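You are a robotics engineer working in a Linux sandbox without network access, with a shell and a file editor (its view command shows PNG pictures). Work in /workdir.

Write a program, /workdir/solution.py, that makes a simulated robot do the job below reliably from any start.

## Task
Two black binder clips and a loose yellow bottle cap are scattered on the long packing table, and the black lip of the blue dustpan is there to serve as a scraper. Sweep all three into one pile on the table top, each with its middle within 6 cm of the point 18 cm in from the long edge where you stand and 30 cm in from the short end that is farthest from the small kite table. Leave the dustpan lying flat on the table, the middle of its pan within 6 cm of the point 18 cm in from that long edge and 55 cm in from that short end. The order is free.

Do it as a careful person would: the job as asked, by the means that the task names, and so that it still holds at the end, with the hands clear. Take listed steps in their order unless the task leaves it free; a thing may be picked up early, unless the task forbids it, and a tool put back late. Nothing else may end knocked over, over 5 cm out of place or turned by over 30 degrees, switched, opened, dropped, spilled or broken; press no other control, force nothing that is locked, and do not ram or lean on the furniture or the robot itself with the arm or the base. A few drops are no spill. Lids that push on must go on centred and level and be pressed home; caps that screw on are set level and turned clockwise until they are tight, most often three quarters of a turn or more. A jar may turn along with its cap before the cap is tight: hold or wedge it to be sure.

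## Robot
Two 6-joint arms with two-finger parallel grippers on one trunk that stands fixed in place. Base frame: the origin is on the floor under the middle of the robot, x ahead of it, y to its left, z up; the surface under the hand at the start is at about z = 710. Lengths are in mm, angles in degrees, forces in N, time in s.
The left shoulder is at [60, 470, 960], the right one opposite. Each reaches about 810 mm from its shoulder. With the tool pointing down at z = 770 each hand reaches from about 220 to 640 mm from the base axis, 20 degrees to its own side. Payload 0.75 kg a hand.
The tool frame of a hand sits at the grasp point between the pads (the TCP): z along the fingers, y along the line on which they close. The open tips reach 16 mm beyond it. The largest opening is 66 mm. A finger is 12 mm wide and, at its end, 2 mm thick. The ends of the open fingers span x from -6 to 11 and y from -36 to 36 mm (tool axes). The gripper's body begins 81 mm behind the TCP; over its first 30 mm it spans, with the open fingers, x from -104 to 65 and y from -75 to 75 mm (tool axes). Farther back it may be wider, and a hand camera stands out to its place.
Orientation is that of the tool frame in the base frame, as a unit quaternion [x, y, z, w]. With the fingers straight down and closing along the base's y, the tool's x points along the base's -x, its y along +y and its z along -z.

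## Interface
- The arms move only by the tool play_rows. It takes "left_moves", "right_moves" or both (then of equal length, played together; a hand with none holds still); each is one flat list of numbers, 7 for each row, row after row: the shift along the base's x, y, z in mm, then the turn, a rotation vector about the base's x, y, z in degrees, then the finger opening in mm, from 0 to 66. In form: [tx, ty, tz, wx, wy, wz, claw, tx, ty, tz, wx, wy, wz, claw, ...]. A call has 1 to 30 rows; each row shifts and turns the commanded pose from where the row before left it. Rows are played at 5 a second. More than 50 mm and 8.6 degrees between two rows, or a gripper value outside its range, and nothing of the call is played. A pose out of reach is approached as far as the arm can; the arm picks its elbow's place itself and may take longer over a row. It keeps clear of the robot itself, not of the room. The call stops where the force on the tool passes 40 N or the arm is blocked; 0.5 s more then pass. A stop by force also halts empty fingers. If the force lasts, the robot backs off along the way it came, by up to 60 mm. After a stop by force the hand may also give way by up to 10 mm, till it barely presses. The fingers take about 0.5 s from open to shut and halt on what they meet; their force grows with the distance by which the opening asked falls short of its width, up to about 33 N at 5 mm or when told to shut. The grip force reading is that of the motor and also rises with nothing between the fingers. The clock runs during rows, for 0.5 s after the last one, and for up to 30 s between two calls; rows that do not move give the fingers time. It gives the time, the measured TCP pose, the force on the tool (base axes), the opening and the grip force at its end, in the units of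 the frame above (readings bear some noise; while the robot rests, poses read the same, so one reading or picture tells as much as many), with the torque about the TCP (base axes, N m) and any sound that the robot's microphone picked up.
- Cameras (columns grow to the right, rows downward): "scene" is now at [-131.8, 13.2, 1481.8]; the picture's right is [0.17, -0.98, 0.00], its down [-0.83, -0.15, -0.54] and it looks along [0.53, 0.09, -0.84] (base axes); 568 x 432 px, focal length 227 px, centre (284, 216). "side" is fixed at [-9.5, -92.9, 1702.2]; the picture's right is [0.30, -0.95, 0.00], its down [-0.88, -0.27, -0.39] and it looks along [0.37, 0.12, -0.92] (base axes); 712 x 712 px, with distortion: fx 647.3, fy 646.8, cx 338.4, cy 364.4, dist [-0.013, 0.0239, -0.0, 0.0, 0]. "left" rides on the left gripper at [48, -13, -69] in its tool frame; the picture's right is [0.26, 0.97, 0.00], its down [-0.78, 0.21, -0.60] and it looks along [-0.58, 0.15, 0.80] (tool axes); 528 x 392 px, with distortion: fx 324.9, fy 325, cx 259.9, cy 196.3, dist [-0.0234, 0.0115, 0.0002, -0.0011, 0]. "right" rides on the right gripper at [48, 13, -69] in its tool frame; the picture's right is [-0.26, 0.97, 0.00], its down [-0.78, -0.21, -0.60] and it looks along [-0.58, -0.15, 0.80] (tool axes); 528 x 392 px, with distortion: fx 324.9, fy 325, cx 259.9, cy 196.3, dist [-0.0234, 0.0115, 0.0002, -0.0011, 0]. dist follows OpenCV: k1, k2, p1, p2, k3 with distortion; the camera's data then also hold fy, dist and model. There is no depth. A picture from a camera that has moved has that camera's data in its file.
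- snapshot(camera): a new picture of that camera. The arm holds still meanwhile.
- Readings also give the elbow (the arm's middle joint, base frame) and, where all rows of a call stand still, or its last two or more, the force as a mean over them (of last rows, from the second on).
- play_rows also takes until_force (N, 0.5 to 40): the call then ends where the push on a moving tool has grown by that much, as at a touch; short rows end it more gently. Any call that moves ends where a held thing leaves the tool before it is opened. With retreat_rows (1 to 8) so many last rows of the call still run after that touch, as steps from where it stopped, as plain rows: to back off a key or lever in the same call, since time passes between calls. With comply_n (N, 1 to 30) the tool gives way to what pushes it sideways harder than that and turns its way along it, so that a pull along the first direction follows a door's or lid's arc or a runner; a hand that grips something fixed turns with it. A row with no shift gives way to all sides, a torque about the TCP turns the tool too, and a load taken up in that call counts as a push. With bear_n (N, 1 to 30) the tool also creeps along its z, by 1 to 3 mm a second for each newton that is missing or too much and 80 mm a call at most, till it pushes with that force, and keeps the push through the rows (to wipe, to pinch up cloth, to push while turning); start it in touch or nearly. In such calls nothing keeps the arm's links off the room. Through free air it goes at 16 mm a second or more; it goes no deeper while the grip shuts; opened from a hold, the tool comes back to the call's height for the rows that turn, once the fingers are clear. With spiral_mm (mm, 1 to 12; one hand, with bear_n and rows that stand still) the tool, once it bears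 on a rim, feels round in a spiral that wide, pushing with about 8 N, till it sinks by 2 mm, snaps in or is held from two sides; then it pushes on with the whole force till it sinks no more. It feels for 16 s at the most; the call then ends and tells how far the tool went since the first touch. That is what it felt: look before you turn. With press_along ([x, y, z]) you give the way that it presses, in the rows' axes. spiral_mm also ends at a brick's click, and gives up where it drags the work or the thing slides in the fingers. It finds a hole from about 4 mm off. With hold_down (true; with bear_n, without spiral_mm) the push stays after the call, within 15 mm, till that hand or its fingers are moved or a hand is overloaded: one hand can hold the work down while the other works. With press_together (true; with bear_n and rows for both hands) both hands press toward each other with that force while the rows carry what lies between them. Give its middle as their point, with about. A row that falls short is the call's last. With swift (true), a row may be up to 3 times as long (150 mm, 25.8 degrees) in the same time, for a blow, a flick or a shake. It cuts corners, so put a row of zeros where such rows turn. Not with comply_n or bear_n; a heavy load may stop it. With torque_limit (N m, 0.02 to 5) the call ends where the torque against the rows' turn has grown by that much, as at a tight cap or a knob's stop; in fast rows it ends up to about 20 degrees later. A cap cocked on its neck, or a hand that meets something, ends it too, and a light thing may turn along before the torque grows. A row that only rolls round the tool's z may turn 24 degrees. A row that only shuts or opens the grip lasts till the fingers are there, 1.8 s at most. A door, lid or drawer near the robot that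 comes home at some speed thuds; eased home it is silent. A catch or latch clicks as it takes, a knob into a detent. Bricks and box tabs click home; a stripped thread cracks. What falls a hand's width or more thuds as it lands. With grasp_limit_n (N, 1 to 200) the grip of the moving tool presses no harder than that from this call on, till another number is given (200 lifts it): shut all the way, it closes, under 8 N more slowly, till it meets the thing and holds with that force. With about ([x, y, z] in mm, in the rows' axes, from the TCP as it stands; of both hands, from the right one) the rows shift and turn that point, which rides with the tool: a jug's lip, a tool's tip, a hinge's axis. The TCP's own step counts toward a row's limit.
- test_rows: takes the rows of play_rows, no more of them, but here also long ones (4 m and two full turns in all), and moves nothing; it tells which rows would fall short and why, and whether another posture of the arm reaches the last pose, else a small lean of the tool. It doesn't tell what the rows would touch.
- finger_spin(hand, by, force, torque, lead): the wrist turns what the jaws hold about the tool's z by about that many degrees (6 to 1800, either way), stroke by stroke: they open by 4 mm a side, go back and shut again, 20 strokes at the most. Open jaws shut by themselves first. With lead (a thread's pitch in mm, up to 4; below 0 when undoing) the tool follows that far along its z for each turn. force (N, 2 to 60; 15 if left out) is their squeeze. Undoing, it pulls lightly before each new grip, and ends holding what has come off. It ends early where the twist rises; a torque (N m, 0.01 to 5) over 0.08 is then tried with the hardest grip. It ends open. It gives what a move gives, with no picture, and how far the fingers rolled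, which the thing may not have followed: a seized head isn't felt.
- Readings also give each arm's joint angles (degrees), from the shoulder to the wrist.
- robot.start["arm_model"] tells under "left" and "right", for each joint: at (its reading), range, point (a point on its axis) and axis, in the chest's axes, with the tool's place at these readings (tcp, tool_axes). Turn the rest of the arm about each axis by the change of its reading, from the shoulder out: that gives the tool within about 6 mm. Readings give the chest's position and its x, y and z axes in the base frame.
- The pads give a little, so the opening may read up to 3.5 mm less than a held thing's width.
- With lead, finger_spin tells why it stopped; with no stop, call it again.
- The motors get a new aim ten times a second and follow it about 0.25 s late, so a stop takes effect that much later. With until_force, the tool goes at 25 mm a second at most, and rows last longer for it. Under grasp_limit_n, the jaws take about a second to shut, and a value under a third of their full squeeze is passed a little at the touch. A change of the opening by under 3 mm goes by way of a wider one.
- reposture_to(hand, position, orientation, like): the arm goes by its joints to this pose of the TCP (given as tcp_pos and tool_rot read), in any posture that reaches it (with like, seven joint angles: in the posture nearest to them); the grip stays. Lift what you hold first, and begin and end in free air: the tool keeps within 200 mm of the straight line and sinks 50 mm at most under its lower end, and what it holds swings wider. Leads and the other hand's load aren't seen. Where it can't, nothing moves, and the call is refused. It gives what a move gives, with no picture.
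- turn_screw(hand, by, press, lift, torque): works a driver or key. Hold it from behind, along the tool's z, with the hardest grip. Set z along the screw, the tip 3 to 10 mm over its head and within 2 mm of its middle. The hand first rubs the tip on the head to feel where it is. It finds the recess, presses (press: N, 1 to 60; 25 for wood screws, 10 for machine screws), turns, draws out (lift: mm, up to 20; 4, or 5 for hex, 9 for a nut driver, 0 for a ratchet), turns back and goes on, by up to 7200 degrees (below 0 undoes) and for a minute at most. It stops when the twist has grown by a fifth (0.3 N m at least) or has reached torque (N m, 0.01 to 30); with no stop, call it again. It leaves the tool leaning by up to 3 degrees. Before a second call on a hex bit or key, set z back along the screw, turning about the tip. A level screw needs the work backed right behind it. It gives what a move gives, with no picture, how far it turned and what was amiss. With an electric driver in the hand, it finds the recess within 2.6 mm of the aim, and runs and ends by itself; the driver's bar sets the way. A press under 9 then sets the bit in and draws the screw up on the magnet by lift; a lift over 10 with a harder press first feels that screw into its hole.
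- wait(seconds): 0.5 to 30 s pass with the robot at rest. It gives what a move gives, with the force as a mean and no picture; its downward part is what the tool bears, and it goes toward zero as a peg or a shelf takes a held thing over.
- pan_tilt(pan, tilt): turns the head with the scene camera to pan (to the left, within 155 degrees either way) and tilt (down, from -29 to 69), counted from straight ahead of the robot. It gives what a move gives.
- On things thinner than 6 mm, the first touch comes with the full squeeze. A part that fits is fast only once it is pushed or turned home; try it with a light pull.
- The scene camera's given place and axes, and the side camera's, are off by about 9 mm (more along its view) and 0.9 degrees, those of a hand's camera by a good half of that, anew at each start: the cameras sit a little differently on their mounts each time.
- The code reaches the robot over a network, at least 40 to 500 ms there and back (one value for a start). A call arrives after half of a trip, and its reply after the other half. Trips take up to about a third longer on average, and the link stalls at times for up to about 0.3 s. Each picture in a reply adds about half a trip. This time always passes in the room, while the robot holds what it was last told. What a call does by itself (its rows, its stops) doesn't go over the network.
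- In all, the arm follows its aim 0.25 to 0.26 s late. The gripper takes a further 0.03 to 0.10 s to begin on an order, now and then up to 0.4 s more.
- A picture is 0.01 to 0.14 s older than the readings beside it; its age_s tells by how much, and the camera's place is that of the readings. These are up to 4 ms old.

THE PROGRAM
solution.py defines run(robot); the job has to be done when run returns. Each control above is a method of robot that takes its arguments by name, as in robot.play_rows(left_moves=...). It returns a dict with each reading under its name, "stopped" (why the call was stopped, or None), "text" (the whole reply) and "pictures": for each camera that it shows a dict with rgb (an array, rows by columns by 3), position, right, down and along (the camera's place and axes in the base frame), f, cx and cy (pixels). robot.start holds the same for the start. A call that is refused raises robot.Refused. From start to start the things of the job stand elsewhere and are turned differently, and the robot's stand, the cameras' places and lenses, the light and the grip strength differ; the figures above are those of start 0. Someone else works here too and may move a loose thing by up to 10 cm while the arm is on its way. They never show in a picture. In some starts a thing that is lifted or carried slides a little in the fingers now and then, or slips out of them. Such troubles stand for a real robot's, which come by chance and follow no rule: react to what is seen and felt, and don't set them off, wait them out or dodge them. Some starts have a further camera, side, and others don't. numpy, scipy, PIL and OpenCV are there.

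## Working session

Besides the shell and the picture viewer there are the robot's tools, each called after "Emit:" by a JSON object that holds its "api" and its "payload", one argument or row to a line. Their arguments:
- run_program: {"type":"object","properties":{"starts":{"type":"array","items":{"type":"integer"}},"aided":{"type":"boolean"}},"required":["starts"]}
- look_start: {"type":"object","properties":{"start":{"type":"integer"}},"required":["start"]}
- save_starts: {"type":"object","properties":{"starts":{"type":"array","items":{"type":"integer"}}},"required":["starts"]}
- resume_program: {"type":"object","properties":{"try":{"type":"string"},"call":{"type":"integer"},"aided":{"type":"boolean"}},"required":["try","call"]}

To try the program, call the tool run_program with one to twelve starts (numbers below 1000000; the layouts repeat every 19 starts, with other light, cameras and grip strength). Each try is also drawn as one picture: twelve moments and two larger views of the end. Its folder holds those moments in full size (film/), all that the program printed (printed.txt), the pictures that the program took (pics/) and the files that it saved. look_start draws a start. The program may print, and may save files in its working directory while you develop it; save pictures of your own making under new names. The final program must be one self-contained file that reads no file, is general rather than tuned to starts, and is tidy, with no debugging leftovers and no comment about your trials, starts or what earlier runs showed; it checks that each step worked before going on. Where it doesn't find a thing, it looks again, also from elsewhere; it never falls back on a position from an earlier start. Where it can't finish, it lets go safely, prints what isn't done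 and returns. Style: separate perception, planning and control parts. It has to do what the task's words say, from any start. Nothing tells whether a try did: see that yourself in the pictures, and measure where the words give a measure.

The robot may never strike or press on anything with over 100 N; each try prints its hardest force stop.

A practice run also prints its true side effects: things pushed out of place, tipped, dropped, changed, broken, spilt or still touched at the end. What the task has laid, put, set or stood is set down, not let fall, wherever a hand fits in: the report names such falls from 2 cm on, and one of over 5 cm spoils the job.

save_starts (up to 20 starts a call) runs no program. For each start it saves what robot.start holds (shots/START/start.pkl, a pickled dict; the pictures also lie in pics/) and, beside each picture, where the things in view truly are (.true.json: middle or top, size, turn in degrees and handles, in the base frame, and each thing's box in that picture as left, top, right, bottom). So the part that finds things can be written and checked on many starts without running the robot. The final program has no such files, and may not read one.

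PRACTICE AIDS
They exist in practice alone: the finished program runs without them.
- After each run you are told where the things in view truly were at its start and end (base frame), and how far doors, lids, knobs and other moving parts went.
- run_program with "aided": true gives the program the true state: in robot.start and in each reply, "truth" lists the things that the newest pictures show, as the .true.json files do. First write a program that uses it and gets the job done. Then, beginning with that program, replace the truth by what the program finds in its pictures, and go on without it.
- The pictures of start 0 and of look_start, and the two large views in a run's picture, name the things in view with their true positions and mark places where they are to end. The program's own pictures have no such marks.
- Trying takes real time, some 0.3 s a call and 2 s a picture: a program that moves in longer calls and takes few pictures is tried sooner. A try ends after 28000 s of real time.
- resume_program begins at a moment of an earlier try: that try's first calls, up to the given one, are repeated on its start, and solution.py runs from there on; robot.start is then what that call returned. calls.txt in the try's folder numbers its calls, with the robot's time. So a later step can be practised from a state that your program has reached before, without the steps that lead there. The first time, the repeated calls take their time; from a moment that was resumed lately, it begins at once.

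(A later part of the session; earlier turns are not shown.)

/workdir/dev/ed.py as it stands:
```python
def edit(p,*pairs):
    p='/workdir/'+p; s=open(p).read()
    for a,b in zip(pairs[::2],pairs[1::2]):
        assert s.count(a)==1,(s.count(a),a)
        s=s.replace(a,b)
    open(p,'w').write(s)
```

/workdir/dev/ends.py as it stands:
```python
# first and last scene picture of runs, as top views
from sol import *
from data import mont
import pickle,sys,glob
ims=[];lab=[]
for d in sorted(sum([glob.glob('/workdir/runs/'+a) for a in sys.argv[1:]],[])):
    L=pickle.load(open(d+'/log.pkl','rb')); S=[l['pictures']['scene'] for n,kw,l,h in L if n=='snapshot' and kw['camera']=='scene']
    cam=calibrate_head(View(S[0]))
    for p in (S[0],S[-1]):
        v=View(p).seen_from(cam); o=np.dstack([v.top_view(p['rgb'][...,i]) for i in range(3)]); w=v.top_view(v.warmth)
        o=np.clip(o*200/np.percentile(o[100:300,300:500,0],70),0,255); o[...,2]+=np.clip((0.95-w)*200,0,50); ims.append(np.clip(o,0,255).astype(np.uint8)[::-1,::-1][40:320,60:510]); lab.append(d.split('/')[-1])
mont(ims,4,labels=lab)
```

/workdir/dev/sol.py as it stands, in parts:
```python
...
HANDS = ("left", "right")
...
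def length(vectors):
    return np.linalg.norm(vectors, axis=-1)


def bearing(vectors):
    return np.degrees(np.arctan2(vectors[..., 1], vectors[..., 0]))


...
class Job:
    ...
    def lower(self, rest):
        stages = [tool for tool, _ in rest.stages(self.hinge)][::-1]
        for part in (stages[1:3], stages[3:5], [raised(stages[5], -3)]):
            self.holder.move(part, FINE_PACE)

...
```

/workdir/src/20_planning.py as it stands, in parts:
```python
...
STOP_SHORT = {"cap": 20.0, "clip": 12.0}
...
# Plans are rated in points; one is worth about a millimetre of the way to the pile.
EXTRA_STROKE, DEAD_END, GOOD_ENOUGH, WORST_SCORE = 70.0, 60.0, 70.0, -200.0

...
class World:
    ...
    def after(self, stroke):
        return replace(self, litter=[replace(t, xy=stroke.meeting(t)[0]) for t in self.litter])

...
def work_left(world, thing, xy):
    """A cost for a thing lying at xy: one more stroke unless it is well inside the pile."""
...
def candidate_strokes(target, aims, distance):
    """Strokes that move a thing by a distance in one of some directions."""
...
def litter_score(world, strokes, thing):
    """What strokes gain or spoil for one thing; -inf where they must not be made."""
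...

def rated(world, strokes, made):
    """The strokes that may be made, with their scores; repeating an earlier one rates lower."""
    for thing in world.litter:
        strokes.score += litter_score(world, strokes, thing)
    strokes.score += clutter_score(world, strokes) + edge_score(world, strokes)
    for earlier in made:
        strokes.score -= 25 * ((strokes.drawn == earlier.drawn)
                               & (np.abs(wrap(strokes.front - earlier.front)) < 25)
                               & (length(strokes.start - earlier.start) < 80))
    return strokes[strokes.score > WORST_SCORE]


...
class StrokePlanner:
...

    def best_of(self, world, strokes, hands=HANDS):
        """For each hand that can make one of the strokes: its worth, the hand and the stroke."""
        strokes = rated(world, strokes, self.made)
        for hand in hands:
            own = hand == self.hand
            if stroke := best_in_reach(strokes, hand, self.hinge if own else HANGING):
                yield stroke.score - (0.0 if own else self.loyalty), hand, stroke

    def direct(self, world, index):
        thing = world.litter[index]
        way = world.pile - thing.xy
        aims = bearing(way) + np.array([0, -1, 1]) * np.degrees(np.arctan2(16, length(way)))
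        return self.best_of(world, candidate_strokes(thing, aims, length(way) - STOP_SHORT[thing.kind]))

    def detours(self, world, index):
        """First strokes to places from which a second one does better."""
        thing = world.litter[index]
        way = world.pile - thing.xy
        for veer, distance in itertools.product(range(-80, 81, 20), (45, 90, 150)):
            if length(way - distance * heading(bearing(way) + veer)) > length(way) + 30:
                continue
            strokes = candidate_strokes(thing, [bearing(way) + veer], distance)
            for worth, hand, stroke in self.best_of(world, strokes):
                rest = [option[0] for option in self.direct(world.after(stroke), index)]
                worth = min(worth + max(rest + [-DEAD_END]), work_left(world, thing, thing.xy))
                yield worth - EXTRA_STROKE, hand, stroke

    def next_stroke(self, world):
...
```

View /workdir/pics/a.png

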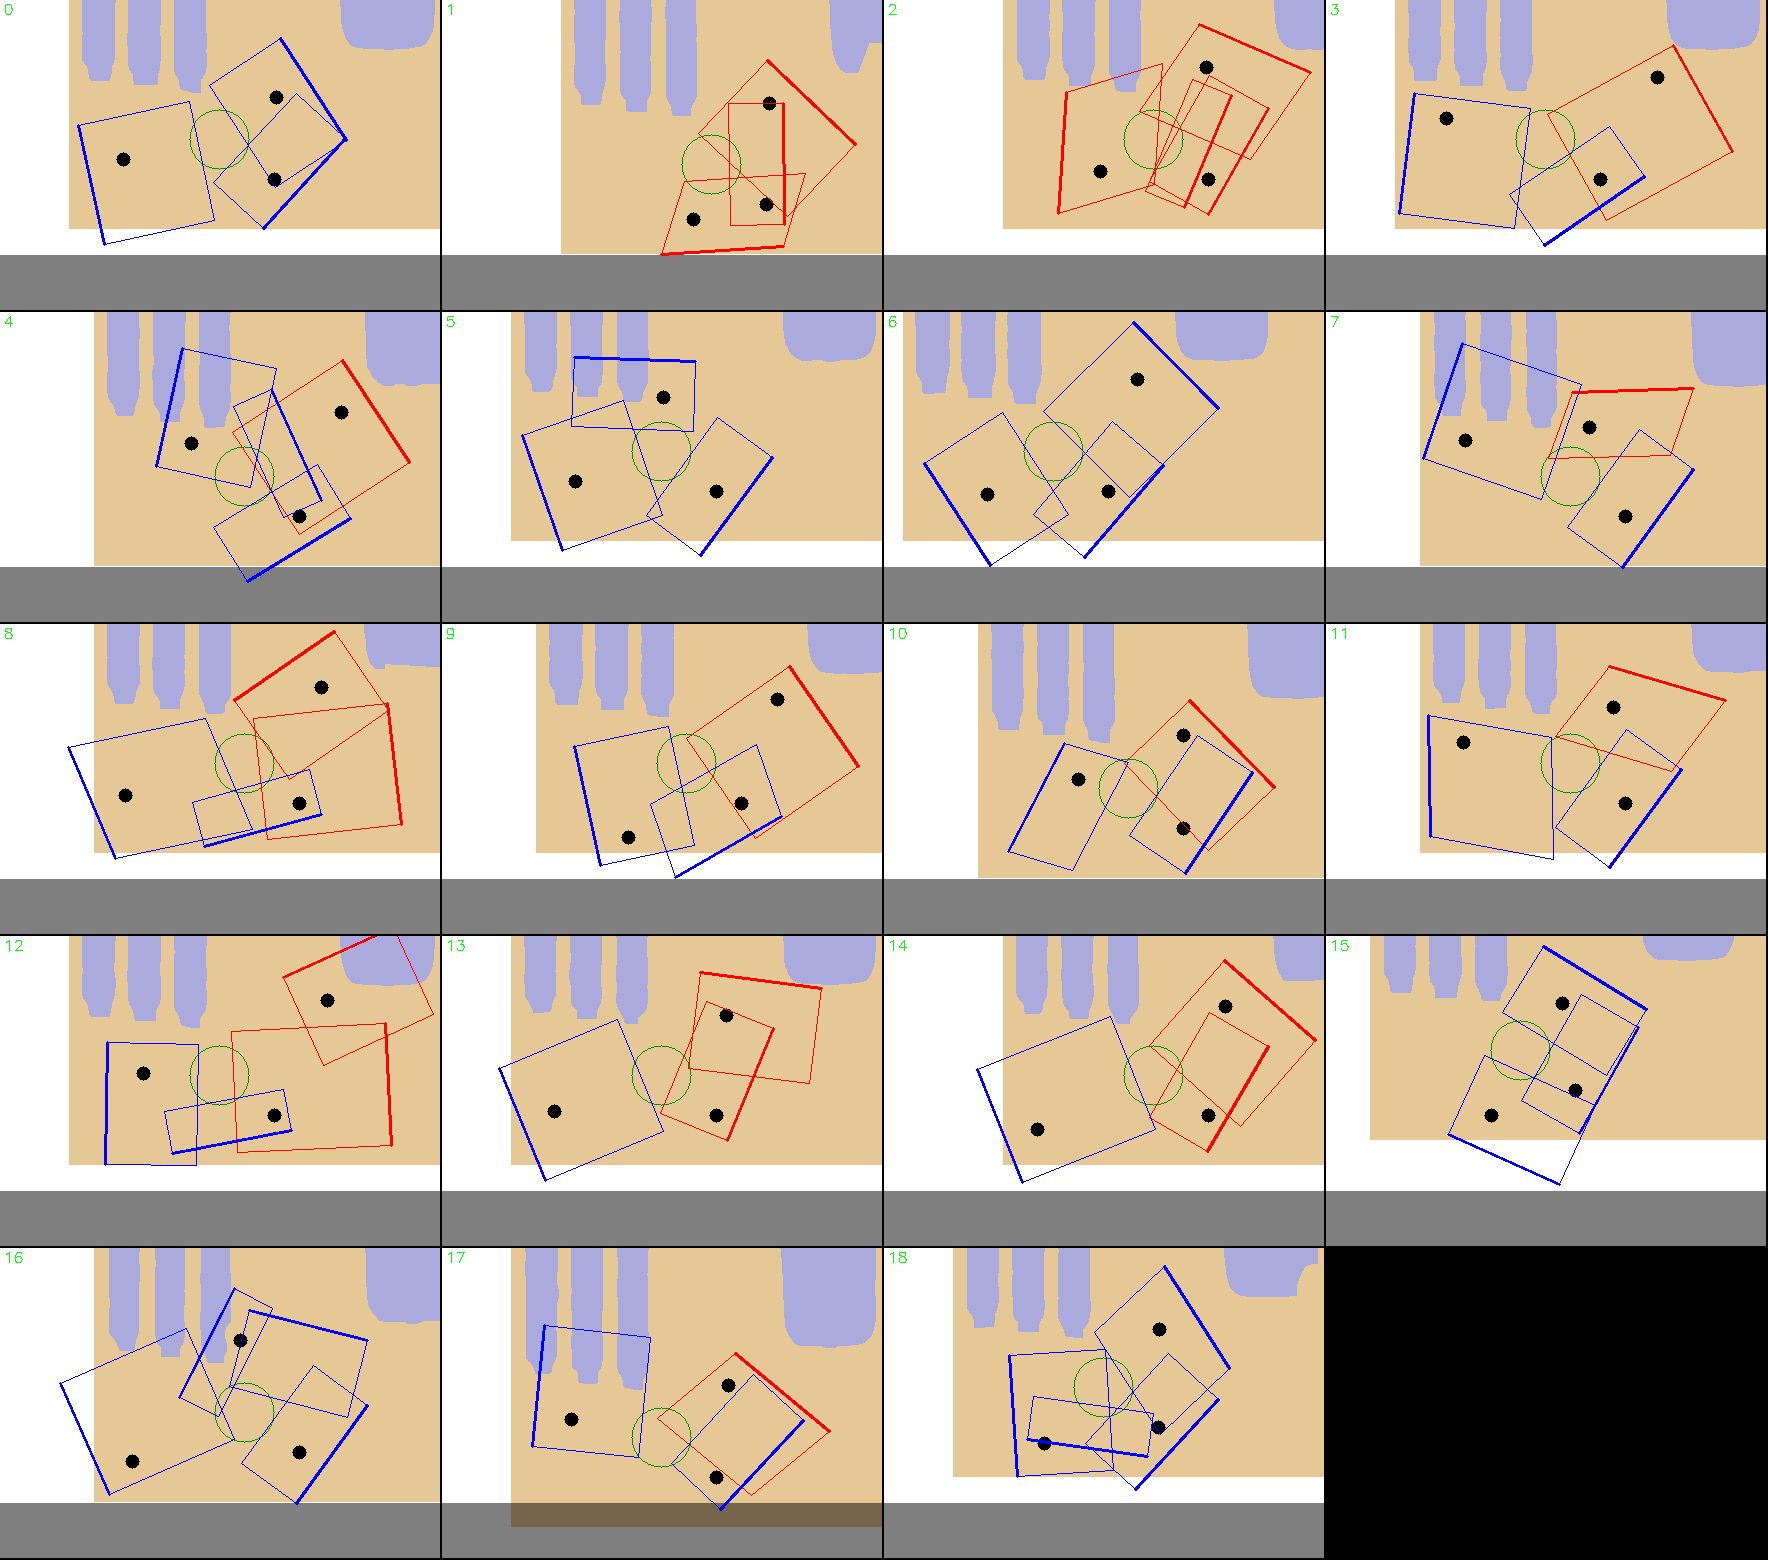

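```bash
cd /workdir/dev && python - <<'E'
from ed import edit
edit('src/20_planning.py',
'''def rated(world, strokes, made):
    """The strokes that may be made, with their scores; repeating an earlier one rates lower."""
    for thing in world.litter:
        strokes.score += litter_score(world, strokes, thing)
''','''def rated(world, strokes, target, made):
    """The strokes that may be made, with their scores; repeating an earlier one rates lower."""
    for thing in world.litter:
        gain = litter_score(world, strokes, thing)
        strokes.score += gain if thing is target else np.minimum(gain, 0.2 * gain)
''',
'''    def best_of(self, world, strokes, hands=HANDS):
        """For each hand that can make one of the strokes: its worth, the hand and the stroke."""
        strokes = rated(world, strokes, self.made)
        for hand in hands:
''','''    def best_of(self, world, target, aims, distance):
        """For each hand that can move a thing so: its best stroke's worth, the hand and the stroke."""
        strokes = rated(world, candidate_strokes(target, aims, distance), target, self.made)
        for hand in HANDS:
''',
'''self.best_of(world, candidate_strokes(thing, aims, length(way) - STOP_SHORT[thing.kind]))''',
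'''self.best_of(world, thing, aims, length(way) - STOP_SHORT[thing.kind])''',
'''            strokes = candidate_strokes(thing, [bearing(way) + veer], distance)
            for worth, hand, stroke in self.best_of(world, strokes):
                rest = [option[0] for option in self.direct(world.after(stroke), index)]
                worth = min(worth + max(rest + [-DEAD_END]), work_left(world, thing, thing.xy))
                yield worth - EXTRA_STROKE, hand, stroke
''','''            for worth, hand, stroke in self.best_of(world, thing, [bearing(way) + veer], distance):
                rest = [option[0] for option in self.direct(world.after(stroke), index)]
                yield worth - EXTRA_STROKE + max(rest + [-DEAD_END]), hand, stroke
''','WORST_SCORE = 70.0, 60.0','WORST_SCORE = 50.0, 60.0')
E
./build.sh dev && time python sim.py
```

```text
0 True 2.0s R(l8 s0) lay[  0. -32.] y-90 l0 s0 L(l24 s0) v0 drag1:-77/p39/sc183/T0 v0 drag02:47/p39/sc150/T0 v0 drag02:122/p39/sc158/T0 v0 lay[0. 0.] y-60 l16 s0
1 True 15.0s R(l8 s0) push02:136/p55/sc154/T0 drag0:-8/p39/sc1/T0 v0 push0:92/p47/sc149/T0 lay[64. 64.] y-45 l8 s0 L(l24 s0) hub drag1:-10/p39/sc200/T0 v0 hub lay[0. 0.] y-75 l24 s0
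2 True 10.1s R(l8 s35) drag2:145k11/p39/sc156/T0 v0 push0:60/p55/sc123/T0 v0 lay[ 0. 32.] y-60 l8 s0 L(l24 s0) v0 drag1:-55k-11/p55/sc110/T0 v0 hub lay[ 0. 24.] y-60 l24 s0
3 True 6.5s R(l8 s0) push02:118/p31/sc184/T0 lay[ 32. -32.] y-75 l0 s0 L(l24 s0) drag0:34/p39/sc169/T0 v0 drag1:-97/p47/sc165/T0 v0 lay[0. 0.] y-60 l16 s0
4 True 9.5s R(l0 s70) push02:123/p39/sc177/T0 lay[0. 0.] y-90 l8 s0 L(l24 s0) drag0:31/p31/sc180/T0 v0 Bpush1:-102/p47/sc-10/T35 push1:-159/p47/sc94/T0 lay[0. 0.] y-75 l24 s35
5 True 9.6s R(l8 s0) lay[0. 0.] y-90 l-15 s0 L(l24 s0) v1 drag1:-70/p47/sc185/T0 v0 drag0:53/p39/sc155/T0 v0 Bdrag2:177/p39/sc41/T86 v0 lay[0. 0.] y-60 l16 s0
6 True 1.6s R(l8 s0) lay[  0. -96.] y-60 l8 s0 L(l16 s0) v0 drag02:134/p39/sc187/T0 v0 drag1:-56/p39/sc156/T0 v0 drag0:49/p39/sc152/T0 v0 lay[0. 0.] y-60 l8 s0
7 True 7.8s R(l8 s35) drag2:160k21/p39/sc106/T0 v0 lay[0. 0.] y-90 l8 s0 L(l24 s0) drag0:53/p31/sc138/T0 v0 Bdrag1:-109/p47/sc85/T100 v0 lay[0. 0.] y-75 l24 s35
8 True 11.4s R(l8 s0) drag2:-145/p31/sc-23/T0 v0 push02:96/p39/sc225/T0 lay[0. 0.] y-60 l8 s0 L(l24 s0) drag01:-78k11/p55/sc241/T0 v0 hub drag0:15/p47/sc129/T0 v1 lay[0. 0.] y-60 l24 s0
9 True 8.1s R(l8 s0) push02:124/p47/sc167/T0 hub lay[0. 0.] y-75 l8 s0 L(l24 s0) hub drag1:-39k21/p47/sc278/T0 v0 drag0:40/p39/sc163/T0 v0 lay[0. 0.] y-60 l24 s0
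10 True 6.2s R(l8 s35) push02:134/p47/sc130/T0 lay[0. 0.] y-90 l8 s0 L(l24 s0) drag0:56/p31/sc148/T0 v0 push1:-106k-11/p47/sc105/T0 lay[0. 0.] y-75 l24 s35
11 True 6.5s R(l8 s0) drag2:142k21/p31/sc112/T0 v0 lay[ 0. 32.] y-60 l8 s0 L(l24 s0) v0 drag1:-100k11/p47/sc176/T0 v0 drag0:53/p39/sc152/T0 v0 lay[0. 0.] y-60 l24 s0
12 True 4.7s R(l8 s35) Bdrag2:-155/p31/sc-82/T39 v0 push02:92/p39/sc249/T0 lay[0. 0.] y-60 l8 s0 L(l16 s0) drag1:-91/p39/sc158/T0 v0 drag0:10/p39/sc129/T0 v0 lay[0. 0.] y-60 l16 s0
13 True 5.1s R(l8 s35) drag2:172/p31/sc10/T0 v0 push02:67/p39/sc164/T0 v0 lay[0. 0.] y-60 l8 s0 L(l16 s0) drag1:-71/p47/sc202/T0 v0 lay[0. 0.] y-60 l16 s0
14 True 7.8s R(l0 s0) drag02:138/p47/sc160/T0 v0 push0:60/p55/sc123/T0 v0 lay[ 0. 32.] y-60 l8 s0 L(l24 s0) v0 drag1:-68/p55/sc184/T32 v0 hub lay[ 0. 24.] y-60 l24 s0
15 True 5.6s R(l8 s0) push02:60/p31/sc131/T0 v0 lay[-0.  0.] y-15 l8 s0 L(l24 s0) v0 drag01:-21k11/p47/sc205/T0 v0 drag2:149/p31/sc144/T0 v0 lay[0. 0.] y-60 l16 s0
16 True 11.6s R(l8 s35) lay[0. 0.] y-90 l8 s0 L(l24 s0) v0 Bdrag1:-66/p47/sc198/T16 v0 drag0:53/p31/sc138/T0 v0 push2:-116/p47/sc-77/T101 hub Bdrag2:165/p39/sc100/T0 v0 lay[0. 0.] y-75 l24 s35
17 True 12.5s R(l8 s35) push2:129k11/p47/sc135/T0 hub lay[ 32. -32.] y-90 l8 s35 L(l24 s35) drag0:47/p39/sc210/T0 v0 Bdrag1:-96/p39/sc98/T60 v0 lay[ 0. -0.] y-105 l24 s70
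18 True 10.6s R(l0 s0) hub lay[  0. -32.] y-90 l0 s0 L(l24 s0) v0 drag0:53/p39/sc155/T0 v0 drag1:-66/p47/sc88/T0 v0 drag2:133k-11/p31/sc151/T0 v0 drag01:20/p39/sc116/T0 v0 lay[0. 0.] y-60 l16 s0
real	2m33.172s
user	2m29.030s
sys	0m3.130s
```

View /workdir/pics/a.png

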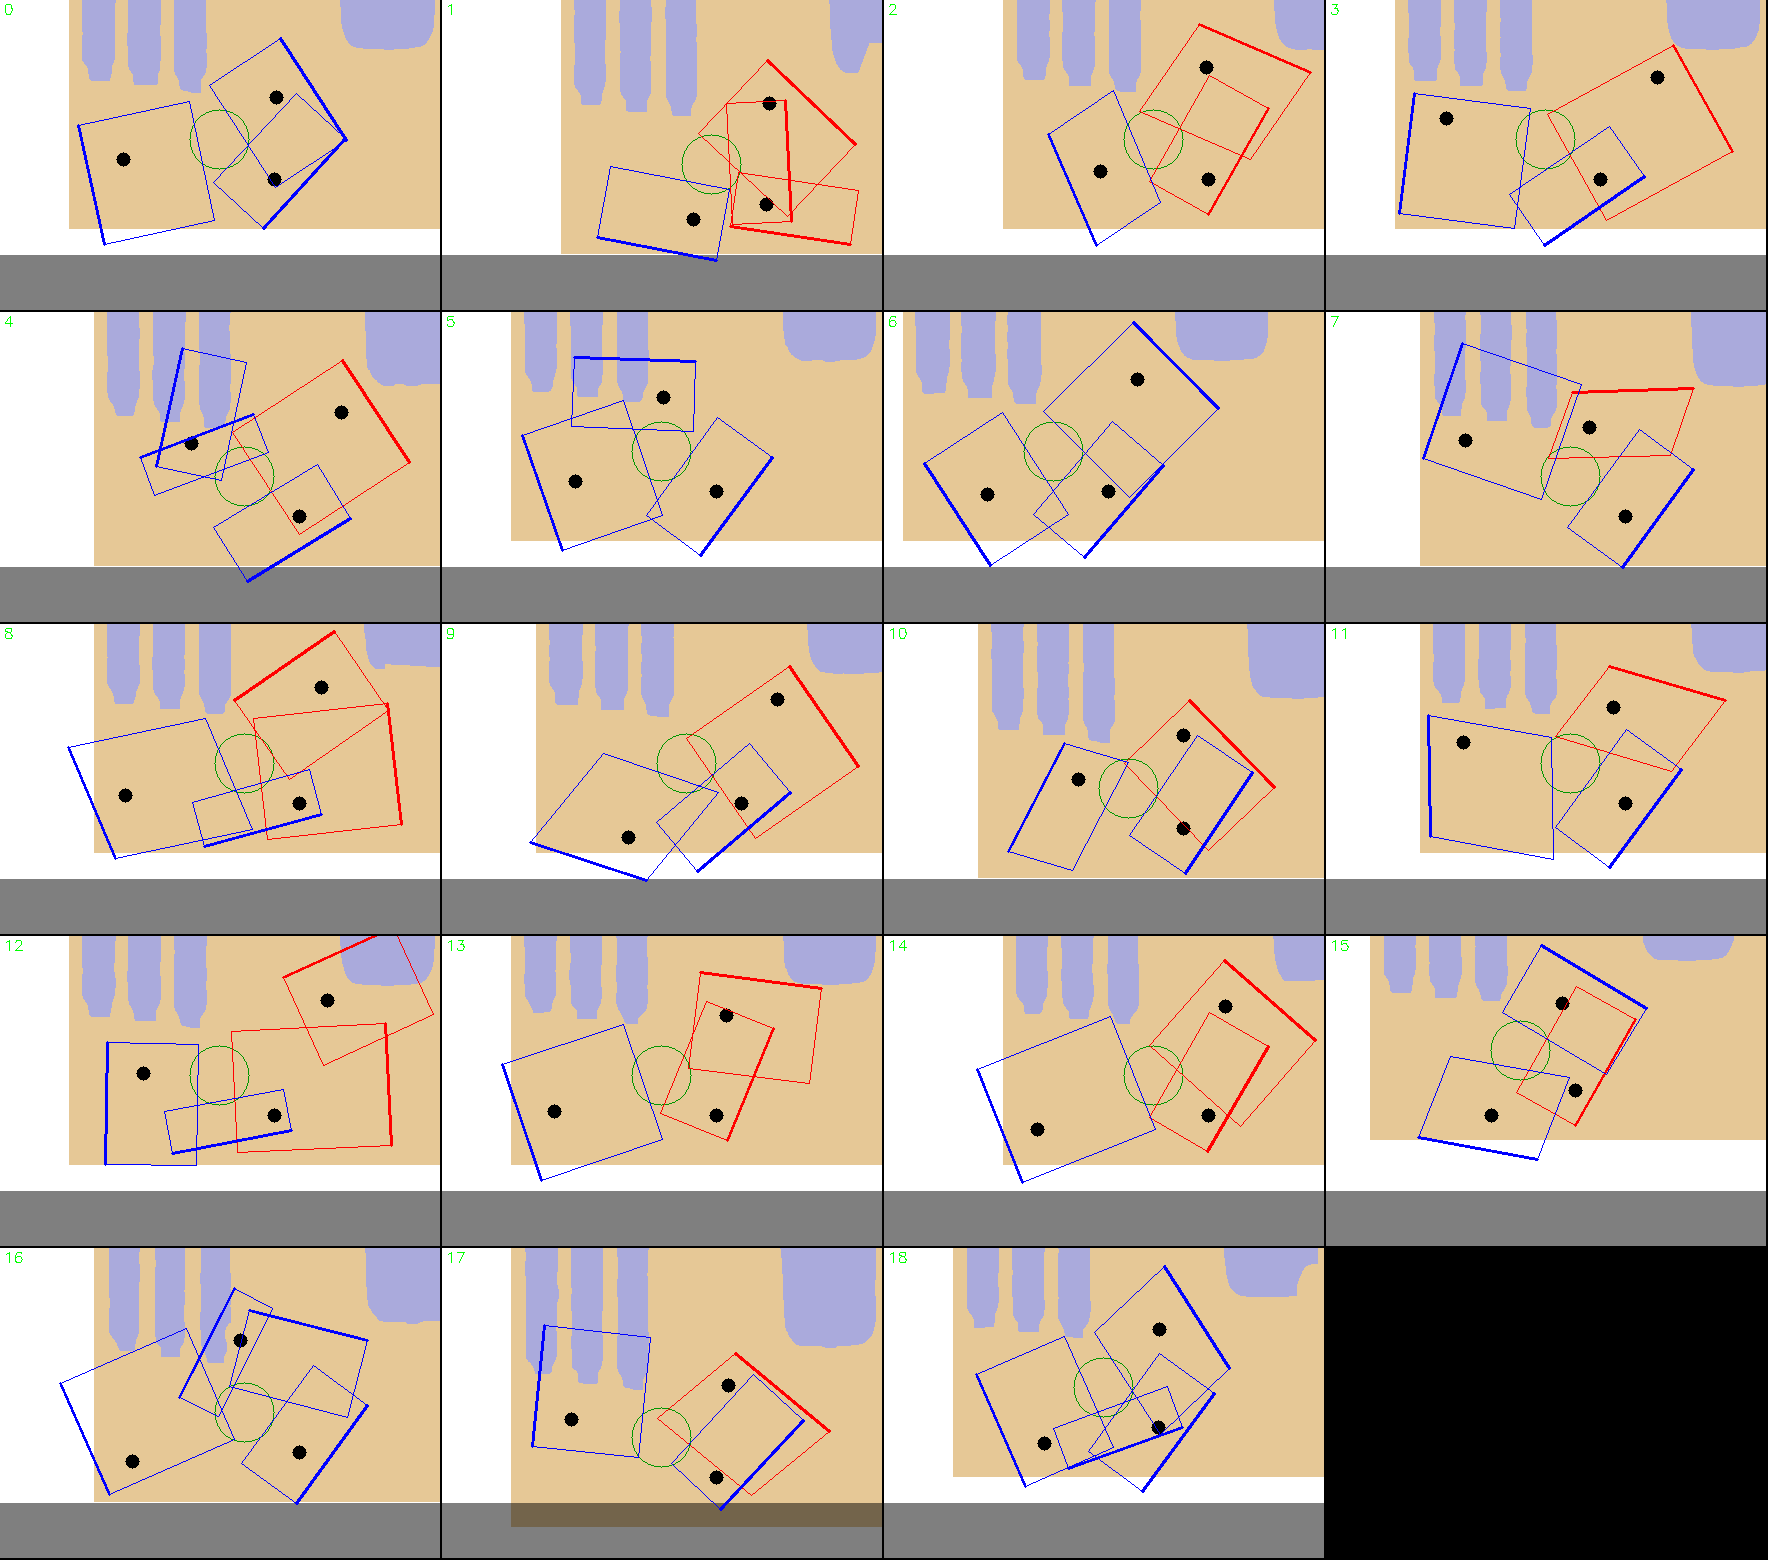

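Emit:
{"api": "run_program", "payload": {
  "starts": [4,5,7,12,16,17,99,100,102,107,111,112],
  "aided": true
}}

```text
start 4: the program ran to its end; ended at 163 s after 93 calls; force stops 0; side effects: none; picture: runs/015_start4/film.png
truly, at the start (base frame, mm): binder clip middle [417.0, 196.0, 718.0], turned 90.0 degrees; packing table front top [300.0, -360.0, 710.0], turned -90.0 degrees; binder clip middle [478.0, -105.0, 718.0], turned 163.0 degrees; lid middle [270.0, -20.0, 717.0], turned -90.0 degrees; dustpan middle [322.0, -336.0, 742.0], turned -179.0 degrees
truly, at the end (base frame, mm): binder clip middle [354.0, 120.0, 718.0], turned 48.0 degrees; packing table front top [300.0, -360.0, 710.0], turned -90.0 degrees; binder clip middle [382.0, 76.0, 718.0], turned 157.0 degrees; lid middle [330.0, 74.0, 717.0], turned -95.0 degrees; dustpan middle [355.0, -109.0, 742.0], turned -75.0 degrees
Trying again: the dustpan has slid in the fingers
The clips and the cap are in the pile, and the dustpan lies at its place.

start 5: the program ran to its end; ended at 177 s after 96 calls; force stops 0; side effects: none; picture: runs/015_start5/film.png
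truly, at the start (base frame, mm): binder clip middle [340.0, 313.0, 718.0], turned -51.0 degrees; packing table front top [350.0, -310.0, 710.0], turned -90.0 degrees; binder clip middle [509.0, 136.0, 718.0], turned 68.0 degrees; lid middle [320.0, 30.0, 717.0], turned -90.0 degrees; dustpan middle [393.0, -301.0, 742.0], turned 88.0 degrees
truly, at the end (base frame, mm): binder clip middle [400.0, 173.0, 718.0], turned -48.0 degrees; packing table front top [350.0, -310.0, 710.0], turned -90.0 degrees; binder clip middle [417.0, 132.0, 718.0], turned 79.0 degrees; lid middle [378.0, 119.0, 717.0], turned -82.0 degrees; dustpan middle [390.0, -73.0, 742.0], turned -63.0 degrees
Trying again: the left arm stopped: stopped in row 11 (left hand): the held thing left the tool; the commanded pose is now the measured one
The clips and the cap are in the pile, and the dustpan lies at its place.

start 7: the program ran to its end; ended at 172 s after 99 calls; force stops 0; side effects: none; picture: runs/015_start7/film.png
truly, at the start (base frame, mm): binder clip middle [422.0, 299.0, 718.0], turned 134.0 degrees; packing table front top [300.0, -360.0, 710.0], turned -90.0 degrees; binder clip middle [447.0, 51.0, 718.0], turned -39.0 degrees; lid middle [270.0, -20.0, 717.0], turned -90.0 degrees; dustpan middle [313.0, -286.0, 742.0], turned -93.0 degrees
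truly, at the end (base frame, mm): binder clip middle [386.0, 116.0, 718.0], turned -114.0 degrees; packing table front top [300.0, -360.0, 710.0], turned -90.0 degrees; binder clip middle [395.0, 82.0, 718.0], turned -101.0 degrees; lid middle [344.0, 86.0, 717.0], turned -91.0 degrees; dustpan middle [347.0, -108.0, 742.0], turned -76.0 degrees
The clips and the cap are in the pile, and the dustpan lies at its place.

start 12: the program ran to its end; ended at 143 s after 76 calls; force stops 0; side effects: none; picture: runs/015_start12/film.png
truly, at the start (base frame, mm): binder clip middle [403.0, 292.0, 718.0], turned 21.0 degrees; packing table front top [350.0, -310.0, 710.0], turned -90.0 degrees; binder clip middle [550.0, -76.0, 718.0], turned -99.0 degrees; lid middle [320.0, 30.0, 717.0], turned -90.0 degrees; dustpan middle [314.0, -385.0, 742.0], turned 91.0 degrees
truly, at the end (base frame, mm): binder clip middle [407.0, 183.0, 718.0], turned 51.0 degrees; packing table front top [350.0, -310.0, 710.0], turned -90.0 degrees; binder clip middle [428.0, 122.0, 718.0], turned -82.0 degrees; lid middle [384.0, 133.0, 717.0], turned -84.0 degrees; dustpan middle [390.0, -69.0, 742.0], turned -60.0 degrees
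The clips and the cap are in the pile, and the dustpan lies at its place.

start 16: the program ran to its end; ended at 173 s after 92 calls; force stops 0; side effects: none; picture: runs/015_start16/film.png
truly, at the start (base frame, mm): binder clip middle [252.0, 314.0, 718.0], turned 153.0 degrees; packing table front top [300.0, -360.0, 710.0], turned -90.0 degrees; binder clip middle [494.0, 98.0, 718.0], turned 104.0 degrees; lid middle [270.0, -20.0, 717.0], turned -90.0 degrees; dustpan middle [309.0, -394.0, 742.0], turned 90.0 degrees
truly, at the end (base frame, mm): binder clip middle [350.0, 59.0, 718.0], turned -172.0 degrees; packing table front top [300.0, -360.0, 710.0], turned -90.0 degrees; binder clip middle [366.0, 101.0, 718.0], turned 64.0 degrees; lid middle [318.0, 56.0, 717.0], turned -100.0 degrees; dustpan middle [341.0, -115.0, 742.0], turned -59.0 degrees
The clips and the cap are in the pile, and the dustpan lies at its place.

start 17: the program ran to its end; ended at 288 s after 167 calls; force stops 0; side effects: none; picture: runs/015_start17/film.png
truly, at the start (base frame, mm): binder clip middle [335.0, 320.0, 718.0], turned 134.0 degrees; packing table front top [250.0, -310.0, 710.0], turned -90.0 degrees; binder clip middle [403.0, 6.0, 718.0], turned -74.0 degrees; lid middle [220.0, 30.0, 717.0], turned -90.0 degrees; dustpan middle [310.0, -318.0, 742.0], turned 90.0 degrees; kite sleeve middle [770.0, 200.0, 712.0], its own corners [[390.0, 226.0, 710.0], [390.0, 174.0, 710.0], [1130.0, 174.0, 713.0], [1130.0, 226.0, 713.0]], 100% lying open; kite sleeve middle [782.0, 292.0, 712.0], its own corners [[402.0, 318.0, 710.0], [402.0, 266.0, 710.0], [1142.0, 266.0, 713.0], [1142.0, 318.0, 713.0]],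 100% lying open; kite sleeve middle [794.0, 384.0, 712.0], its own corners [[414.0, 410.0, 710.0], [414.0, 358.0, 710.0], [1154.0, 358.0, 713.0], [1154.0, 410.0, 713.0]], 100% lying open
truly, at the end (base frame, mm): binder clip middle [305.0, 146.0, 718.0], turned -131.0 degrees; packing table front top [250.0, -310.0, 710.0], turned -90.0 degrees; binder clip middle [345.0, 112.0, 718.0], turned -131.0 degrees; lid middle [298.0, 122.0, 717.0], turned -87.0 degrees; dustpan middle [331.0, -62.0, 742.0], turned -103.0 degrees
Trying again: the dustpan is not where it was seen
The clips and the cap are in the pile, and the dustpan lies at its place.

start 99: the program ran to its end; ended at 136 s after 77 calls; force stops 0; side effects: none; picture: runs/015_start99/film.png
truly, at the start (base frame, mm): binder clip middle [417.0, 196.0, 718.0], turned 90.0 degrees; packing table front top [300.0, -360.0, 710.0], turned -90.0 degrees; binder clip middle [478.0, -105.0, 718.0], turned 163.0 degrees; lid middle [270.0, -20.0, 717.0], turned -90.0 degrees; dustpan middle [322.0, -336.0, 742.0], turned -179.0 degrees
truly, at the end (base frame, mm): binder clip middle [362.0, 108.0, 718.0], turned 59.0 degrees; packing table front top [300.0, -360.0, 710.0], turned -90.0 degrees; binder clip middle [365.0, 57.0, 718.0], turned 154.0 degrees; lid middle [341.0, 79.0, 717.0], turned -84.0 degrees; dustpan middle [350.0, -105.0, 742.0], turned -75.0 degrees
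The clips and the cap are in the pile, and the dustpan lies at its place.

start 100: the program ran to its end; ended at 149 s after 81 calls; force stops 0; side effects: none; picture: runs/015_start100/film.png
truly, at the start (base frame, mm): binder clip middle [340.0, 313.0, 718.0], turned -51.0 degrees; packing table front top [350.0, -310.0, 710.0], turned -90.0 degrees; binder clip middle [509.0, 136.0, 718.0], turned 68.0 degrees; lid middle [320.0, 30.0, 717.0], turned -90.0 degrees; dustpan middle [393.0, -301.0, 742.0], turned 88.0 degrees
truly, at the end (base frame, mm): binder clip middle [396.0, 175.0, 718.0], turned -43.0 degrees; packing table front top [350.0, -310.0, 710.0], turned -90.0 degrees; binder clip middle [410.0, 131.0, 718.0], turned 81.0 degrees; lid middle [374.0, 116.0, 717.0], turned -76.0 degrees; dustpan middle [380.0, -71.0, 742.0], turned -62.0 degrees
The clips and the cap are in the pile, and the dustpan lies at its place.

start 102: the program ran to its end; ended at 181 s after 95 calls; force stops 0; side effects: none; picture: runs/015_start102/film.png
truly, at the start (base frame, mm): binder clip middle [422.0, 299.0, 718.0], turned 134.0 degrees; packing table front top [300.0, -360.0, 710.0], turned -90.0 degrees; binder clip middle [447.0, 51.0, 718.0], turned -40.0 degrees; lid middle [270.0, -20.0, 717.0], turned -90.0 degrees; dustpan middle [313.0, -286.0, 742.0], turned -93.0 degrees
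truly, at the end (base frame, mm): binder clip middle [335.0, 113.0, 718.0], turned 125.0 degrees; packing table front top [300.0, -360.0, 710.0], turned -90.0 degrees; binder clip middle [364.0, 82.0, 718.0], turned -2.0 degrees; lid middle [331.0, 78.0, 717.0], turned -79.0 degrees; dustpan middle [347.0, -111.0, 742.0], turned -77.0 degrees
The clips and the cap are in the pile, and the dustpan lies at its place.

start 107: the program ran to its end; ended at 211 s after 109 calls; force stops 0; side effects: none; picture: runs/015_start107/film.png
truly, at the start (base frame, mm): binder clip middle [403.0, 292.0, 718.0], turned 21.0 degrees; packing table front top [350.0, -310.0, 710.0], turned -90.0 degrees; binder clip middle [550.0, -76.0, 718.0], turned -99.0 degrees; lid middle [320.0, 30.0, 717.0], turned -90.0 degrees; dustpan middle [314.0, -385.0, 742.0], turned 91.0 degrees
truly, at the end (base frame, mm): binder clip middle [406.0, 175.0, 718.0], turned 55.0 degrees; packing table front top [350.0, -310.0, 710.0], turned -90.0 degrees; binder clip middle [446.0, 138.0, 718.0], turned -75.0 degrees; lid middle [385.0, 134.0, 717.0], turned -84.0 degrees; dustpan middle [385.0, -66.0, 742.0], turned -61.0 degrees
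Trying again: the left arm stopped: stopped in row 8 (left hand): the held thing left the tool; the commanded pose is now the measured one
The clips and the cap are in the pile, and the dustpan lies at its place.

start 111: the program ran to its end; ended at 277 s after 160 calls; force stops 0; side effects: none; picture: runs/015_start111/film.png
truly, at the start (base frame, mm): binder clip middle [252.0, 314.0, 718.0], turned 153.0 degrees; packing table front top [300.0, -360.0, 710.0], turned -90.0 degrees; binder clip middle [494.0, 98.0, 718.0], turned 104.0 degrees; lid middle [270.0, -20.0, 717.0], turned -90.0 degrees; dustpan middle [309.0, -394.0, 742.0], turned 90.0 degrees
truly, at the end (base frame, mm): binder clip middle [342.0, 104.0, 718.0], turned -155.0 degrees; packing table front top [300.0, -360.0, 710.0], turned -90.0 degrees; binder clip middle [375.0, 89.0, 718.0], turned 8.0 degrees; lid middle [321.0, 72.0, 717.0], turned -103.0 degrees; dustpan middle [413.0, -164.0, 742.0], turned -179.0 degrees
Trying again: the dustpan is not where it was seen
The clips and the cap are in the pile, and the dustpan lies at its place.

start 112: the program ran to its end; ended at 352 s after 197 calls; force stops 0; side effects: none; picture: runs/015_start112/film.png
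truly, at the start (base frame, mm): binder clip middle [335.0, 320.0, 718.0], turned 133.0 degrees; packing table front top [250.0, -310.0, 710.0], turned -90.0 degrees; binder clip middle [403.0, 6.0, 718.0], turned -74.0 degrees; lid middle [220.0, 30.0, 717.0], turned -90.0 degrees; dustpan middle [310.0, -318.0, 742.0], turned 90.0 degrees
truly, at the end (base frame, mm): binder clip middle [290.0, 147.0, 718.0], turned 137.0 degrees; packing table front top [250.0, -310.0, 710.0], turned -90.0 degrees; binder clip middle [319.0, 116.0, 718.0], turned -84.0 degrees; lid middle [266.0, 154.0, 717.0], turned -77.0 degrees; dustpan middle [328.0, -52.0, 742.0], turned -104.0 degrees
Trying again: the dustpan is not where it was seen
Trying again: the dustpan left the fingers
Trying again: the dustpan has slid in the fingers
The clips and the cap are in the pile, and the dustpan lies at its place.
```

```bash
cd /workdir/dev && ls ../runs/015_start17 && python strokes.py '015*' 2>&1 | cut -c1-260; python ends.py '015*'
```

```text
calls.txt
dbg.txt
film
film.png
log.pkl
pics
printed.txt
solution.py
-21 clip drag 015_start17 p39  bank 0  moved 24 lipdir 20 thingdir 4 yawerr 1 enderr -3 -7 z (0, -1) (0, 0) (0, 0)
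-21 clip drag 015_start99 p47  bank 5  moved 103 lipdir 20 thingdir 11 yawerr 0 enderr -10 4 z (0, 24) (0, 20) (1, 20)
-21 clip push 015_start102 p47  bank 0  moved 37 lipdir 20 thingdir -17 yawerr 0 enderr -3 1 z (0, 0) (0, 0) (0, 0)
-21 clip push 015_start112 p47  bank 0  moved 41 lipdir 19 thingdir 2 yawerr 1 enderr 2 2 z (0, 0) (0, 0) (-1, 0)
-11 clip drag 015_start111 p31  bank 5  moved 30 lipdir 10 thingdir 15 yawerr -1 enderr 0 0 z (0, 18) (1, 16) (0, 17)
-11 clip drag 015_start111 p39  bank 5  moved 129 lipdir 8 thingdir 11 yawerr -1 enderr -4 -3 z (0, 28) (0, 21) (0, 17)
-11 clip push 015_start112 p39  bank 0  moved 143 lipdir 12 thingdir 10 yawerr -1 enderr -2 -5 z (0, 1) (1, 0) (-1, -1)
-11 clip push 015_start12 p39  bank 0  moved 233 lipdir 11 thingdir 11 yawerr -2 enderr -7 -4 z (10, 0) (6, 1) (0, 2)
-11 clip push 015_start17 p31  bank 0  moved 142 lipdir 11 thingdir 10 yawerr -1 enderr -2 -12 z (-1, -1) (1, 0) (0, 0)
-11 clip push 015_start4 p47  bank 5  moved 142 lipdir 9 thingdir 4 yawerr -2 enderr -5 -4 z (20, 0) (17, 1) (12, 0)
0 cap drag 015_start100 p39  bank 0  moved 117 lipdir 1 thingdir -2 yawerr -1 enderr 2 0 z (-1, -1) (0, 0) (-1, -1)
0 cap drag 015_start102 p31  bank 0  moved 124 lipdir 1 thingdir 0 yawerr 0 enderr 5 1 z (0, 0) (0, 0) (-1, -1)
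0 cap drag 015_start107 p39  bank 0  moved 105 lipdir 0 thingdir 0 yawerr 0 enderr -1 -1 z (0, 0) (0, 1) (0, 0)
0 cap drag 015_start111 p31  bank 0  moved 118 lipdir 0 thingdir -1 yawerr 1 enderr 1 0 z (0, 0) (0, 1) (0, 0)
0 cap drag 015_start112 p31  bank 0  moved 125 lipdir -2 thingdir 0 yawerr 0 enderr 0 -2 z (0, 0) (1, -1) (0, 1)
0 cap drag 015_start12 p39  bank 0  moved 101 lipdir -1 thingdir 0 yawerr 1 enderr 0 -4 z (0, 0) (0, 0) (0, 0)
0 cap drag 015_start16 p31  bank 0  moved 117 lipdir 0 thingdir 1 yawerr 0 enderr -4 -2 z (0, 0) (0, 0) (0, 1)
0 cap drag 015_start17 p31  bank 0  moved 125 lipdir -1 thingdir -1 yawerr 1 enderr 3 -7 z (0, 0) (-1, -1) (0, 0)
0 cap drag 015_start4 p31  bank 0  moved 123 lipdir 1 thingdir 0 yawerr 0 enderr 2 0 z (0, 0) (0, 0) (0, 0)
0 cap drag 015_start5 p39  bank 0  moved 116 lipdir 0 thingdir 0 yawerr 0 enderr -2 -1 z (0, 0) (0, 0) (-1, -1)
0 cap drag 015_start7 p31  bank 0  moved 124 lipdir 0 thingdir 0 yawerr 0 enderr 2 1 z (0, 0) (0, 0) (0, 0)
0 cap drag 015_start99 p31  bank 0  moved 125 lipdir 0 thingdir 1 yawerr 0 enderr 4 0 z (-1, -1) (0, 0) (4, 1)
0 clip drag 015_start100 p39  bank -5  moved 99 lipdir 0 thingdir 6 yawerr 0 enderr -13 5 z (20, 1) (17, 0) (16, 1)
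0 clip drag 015_start100 p47  bank 0  moved 148 lipdir -2 thingdir -3 yawerr 3 enderr -14 2 z (7, 0) (0, 6) (7, 1)
0 clip drag 015_start102 p39  bank 0  moved 36 lipdir 4 thingdir 12 yawerr -2 enderr -1 -1 z (0, 0) (0, 0) (0, 2)
0 clip drag 015_start107 p39  bank 0  moved 117 lipdir 0 thingdir 3 yawerr 1 enderr -16 2 z (0, 7) (5, 1) (0, 5)
0 clip drag 015_start111 p39  bank 0  moved 58 lipdir 0 thingdir 13 yawerr 0 enderr 1 3 z (0, 0) (0, 0) (-1, -1)
0 clip drag 015_start111 p47  bank 5  moved 242 lipdir 2 thingdir 7 yawerr 0 enderr -4 9 z (1, 13) (1, 13) (0, 10)
0 clip drag 015_start112 p39  bank 0  moved 37 lipdir 0 thingdir -3 yawerr 1 enderr 3 -6 z (-1, -1) (0, 0) (0, 0)
0 clip drag 015_start112 p39  bank 5  moved 181 lipdir 2 thingdir 8 yawerr -2 enderr -4 -6 z (0, 7) (5, 0) (0, 5)
0 clip drag 015_start112 p39  bank 5  moved 39 lipdir -1 thingdir -4 yawerr 1 enderr -10 -3 z (-1, 14) (0, 12) (0, 10)
0 clip drag 015_start12 p39  bank 0  moved 109 lipdir 0 thingdir 4 yawerr 1 enderr -24 5 z (10, 0) (7, 0) (10, 1)
0 clip drag 015_start16 p31  bank -5  moved 132 lipdir 0 thingdir -2 yawerr 1 enderr -8 0 z (17, 0) (13, 1) (12, 0)
0 clip drag 015_start16 p47  bank 5  moved 236 lipdir 0 thingdir 7 yawerr 0 enderr -8 13 z (-4, 14) (1, 16) (0, 13)
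0 clip drag 015_start17 p39  bank 5  moved 180 lipdir 2 thingdir 7 yawerr -2 enderr -4 -2 z (0, 9) (1, 5) (1, 7)
0 clip drag 015_start17 p47  bank 0  moved 17 lipdir 4 thingdir -2 yawerr 0 enderr -19 -9 z (0, 3) (0, 2) (0, 4)
0 clip drag 015_start4 p31  bank 0  moved 201 lipdir -3 thingdir -4 yawerr 1 enderr -2 -9 z (2, 0) (0, 4) (1, 2)
0 clip drag 015_start4 p39  bank 0  moved 39 lipdir 4 thingdir -18 yawerr -1 enderr -1 -5 z (1, 0) (0, 0) (0, 0)
0 clip drag 015_start5 p39  bank -5  moved 92 lipdir 1 thingdir 8 yawerr -2 enderr -17 10 z (14, 0) (14, 0) (11, 1)
0 clip drag 015_start5 p47  bank 0  moved 155 lipdir 0 thingdir 0 yawerr 1 enderr -8 5 z (6, 0) (0, 3) (1, 0)
0 clip drag 015_start7 p39  bank 0  moved 26 lipdir 2 thingdir -20 yawerr 0 enderr 0 0 z (1, 0) (0, 0) (0, 0)
0 clip push 015_start102 p47  bank 5  moved 207 lipdir -1 thingdir 2 yawerr 0 enderr -11 0 z (18, 0) (13, 0) (9, 0)
0 clip push 015_start107 p31  bank 0  moved 238 lipdir 0 thingdir 0 yawerr -1 enderr -4 -10 z (6, 0) (0, 3) (1, -1)
0 clip push 015_start111 p39  bank 0  moved 23 lipdir 2 thingdir -21 yawerr 1 enderr -1 1 z (1, 0) (-1, -1) (0, 0)
0 clip push 015_start111 p47  bank 0  moved 48 lipdir -4 thingdir -11 yawerr 3 enderr 0 5 z (0, 0) (0, 0) (0, 0)
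0 clip push 015_start112 p39  bank 0  moved 35 lipdir 3 thingdir 6 yawerr -1 enderr 5 -6 z (0, 0) (0, 0) (0, 0)
0 clip push 015_start16 p47  bank 0  moved 49 lipdir -1 thingdir -6 yawerr 0 enderr 4 8 z (0, 0) (0, 0) (1, 0)
0 clip push 015_start17 p47  bank 0  moved 26 lipdir 0 thingdir -13 yawerr 2 enderr -2 7 z (1, 0) (0, 0) (0, 0)
0 clip push 015_start17 p47  bank 5  moved 20 lipdir -13 thingdir 0 yawerr 0 enderr -9 -11 z (13, 0) (7, -1) (0, 5)
0 clip push 015_start7 p47  bank 0  moved 13 lipdir 3 thingdir -14 yawerr 0 enderr -4 2 z (-1, -1) (0, 0) (0, 0)
11 clip drag 015_start111 p39  bank 0  moved 33 lipdir -8 thingdir -32 yawerr -2 enderr -12 4 z (0, 0) (0, 0) (0, 2)
11 clip push 015_start99 p47  bank 0  moved 211 lipdir -14 thingdir -11 yawerr 0 enderr 0 -11 z (10, 0) (2, 0) (0, 0)
21 clip drag 015_start102 p39  bank 0  moved 78 lipdir -19 thingdir -17 yawerr 0 enderr -8 -2 z (1, 0) (0, 0) (0, 0)
21 clip drag 015_start7 p39  bank 0  moved 77 lipdir -17 thingdir -15 yawerr -1 enderr -8 3 z (0, 0) (0, 0) (0, 3)
21 clip drag 015_start7 p55  bank 5  moved 204 lipdir -20 thingdir -8 yawerr 0 enderr -15 7 z (-2, 13) (0, 12) (0, 12)
```

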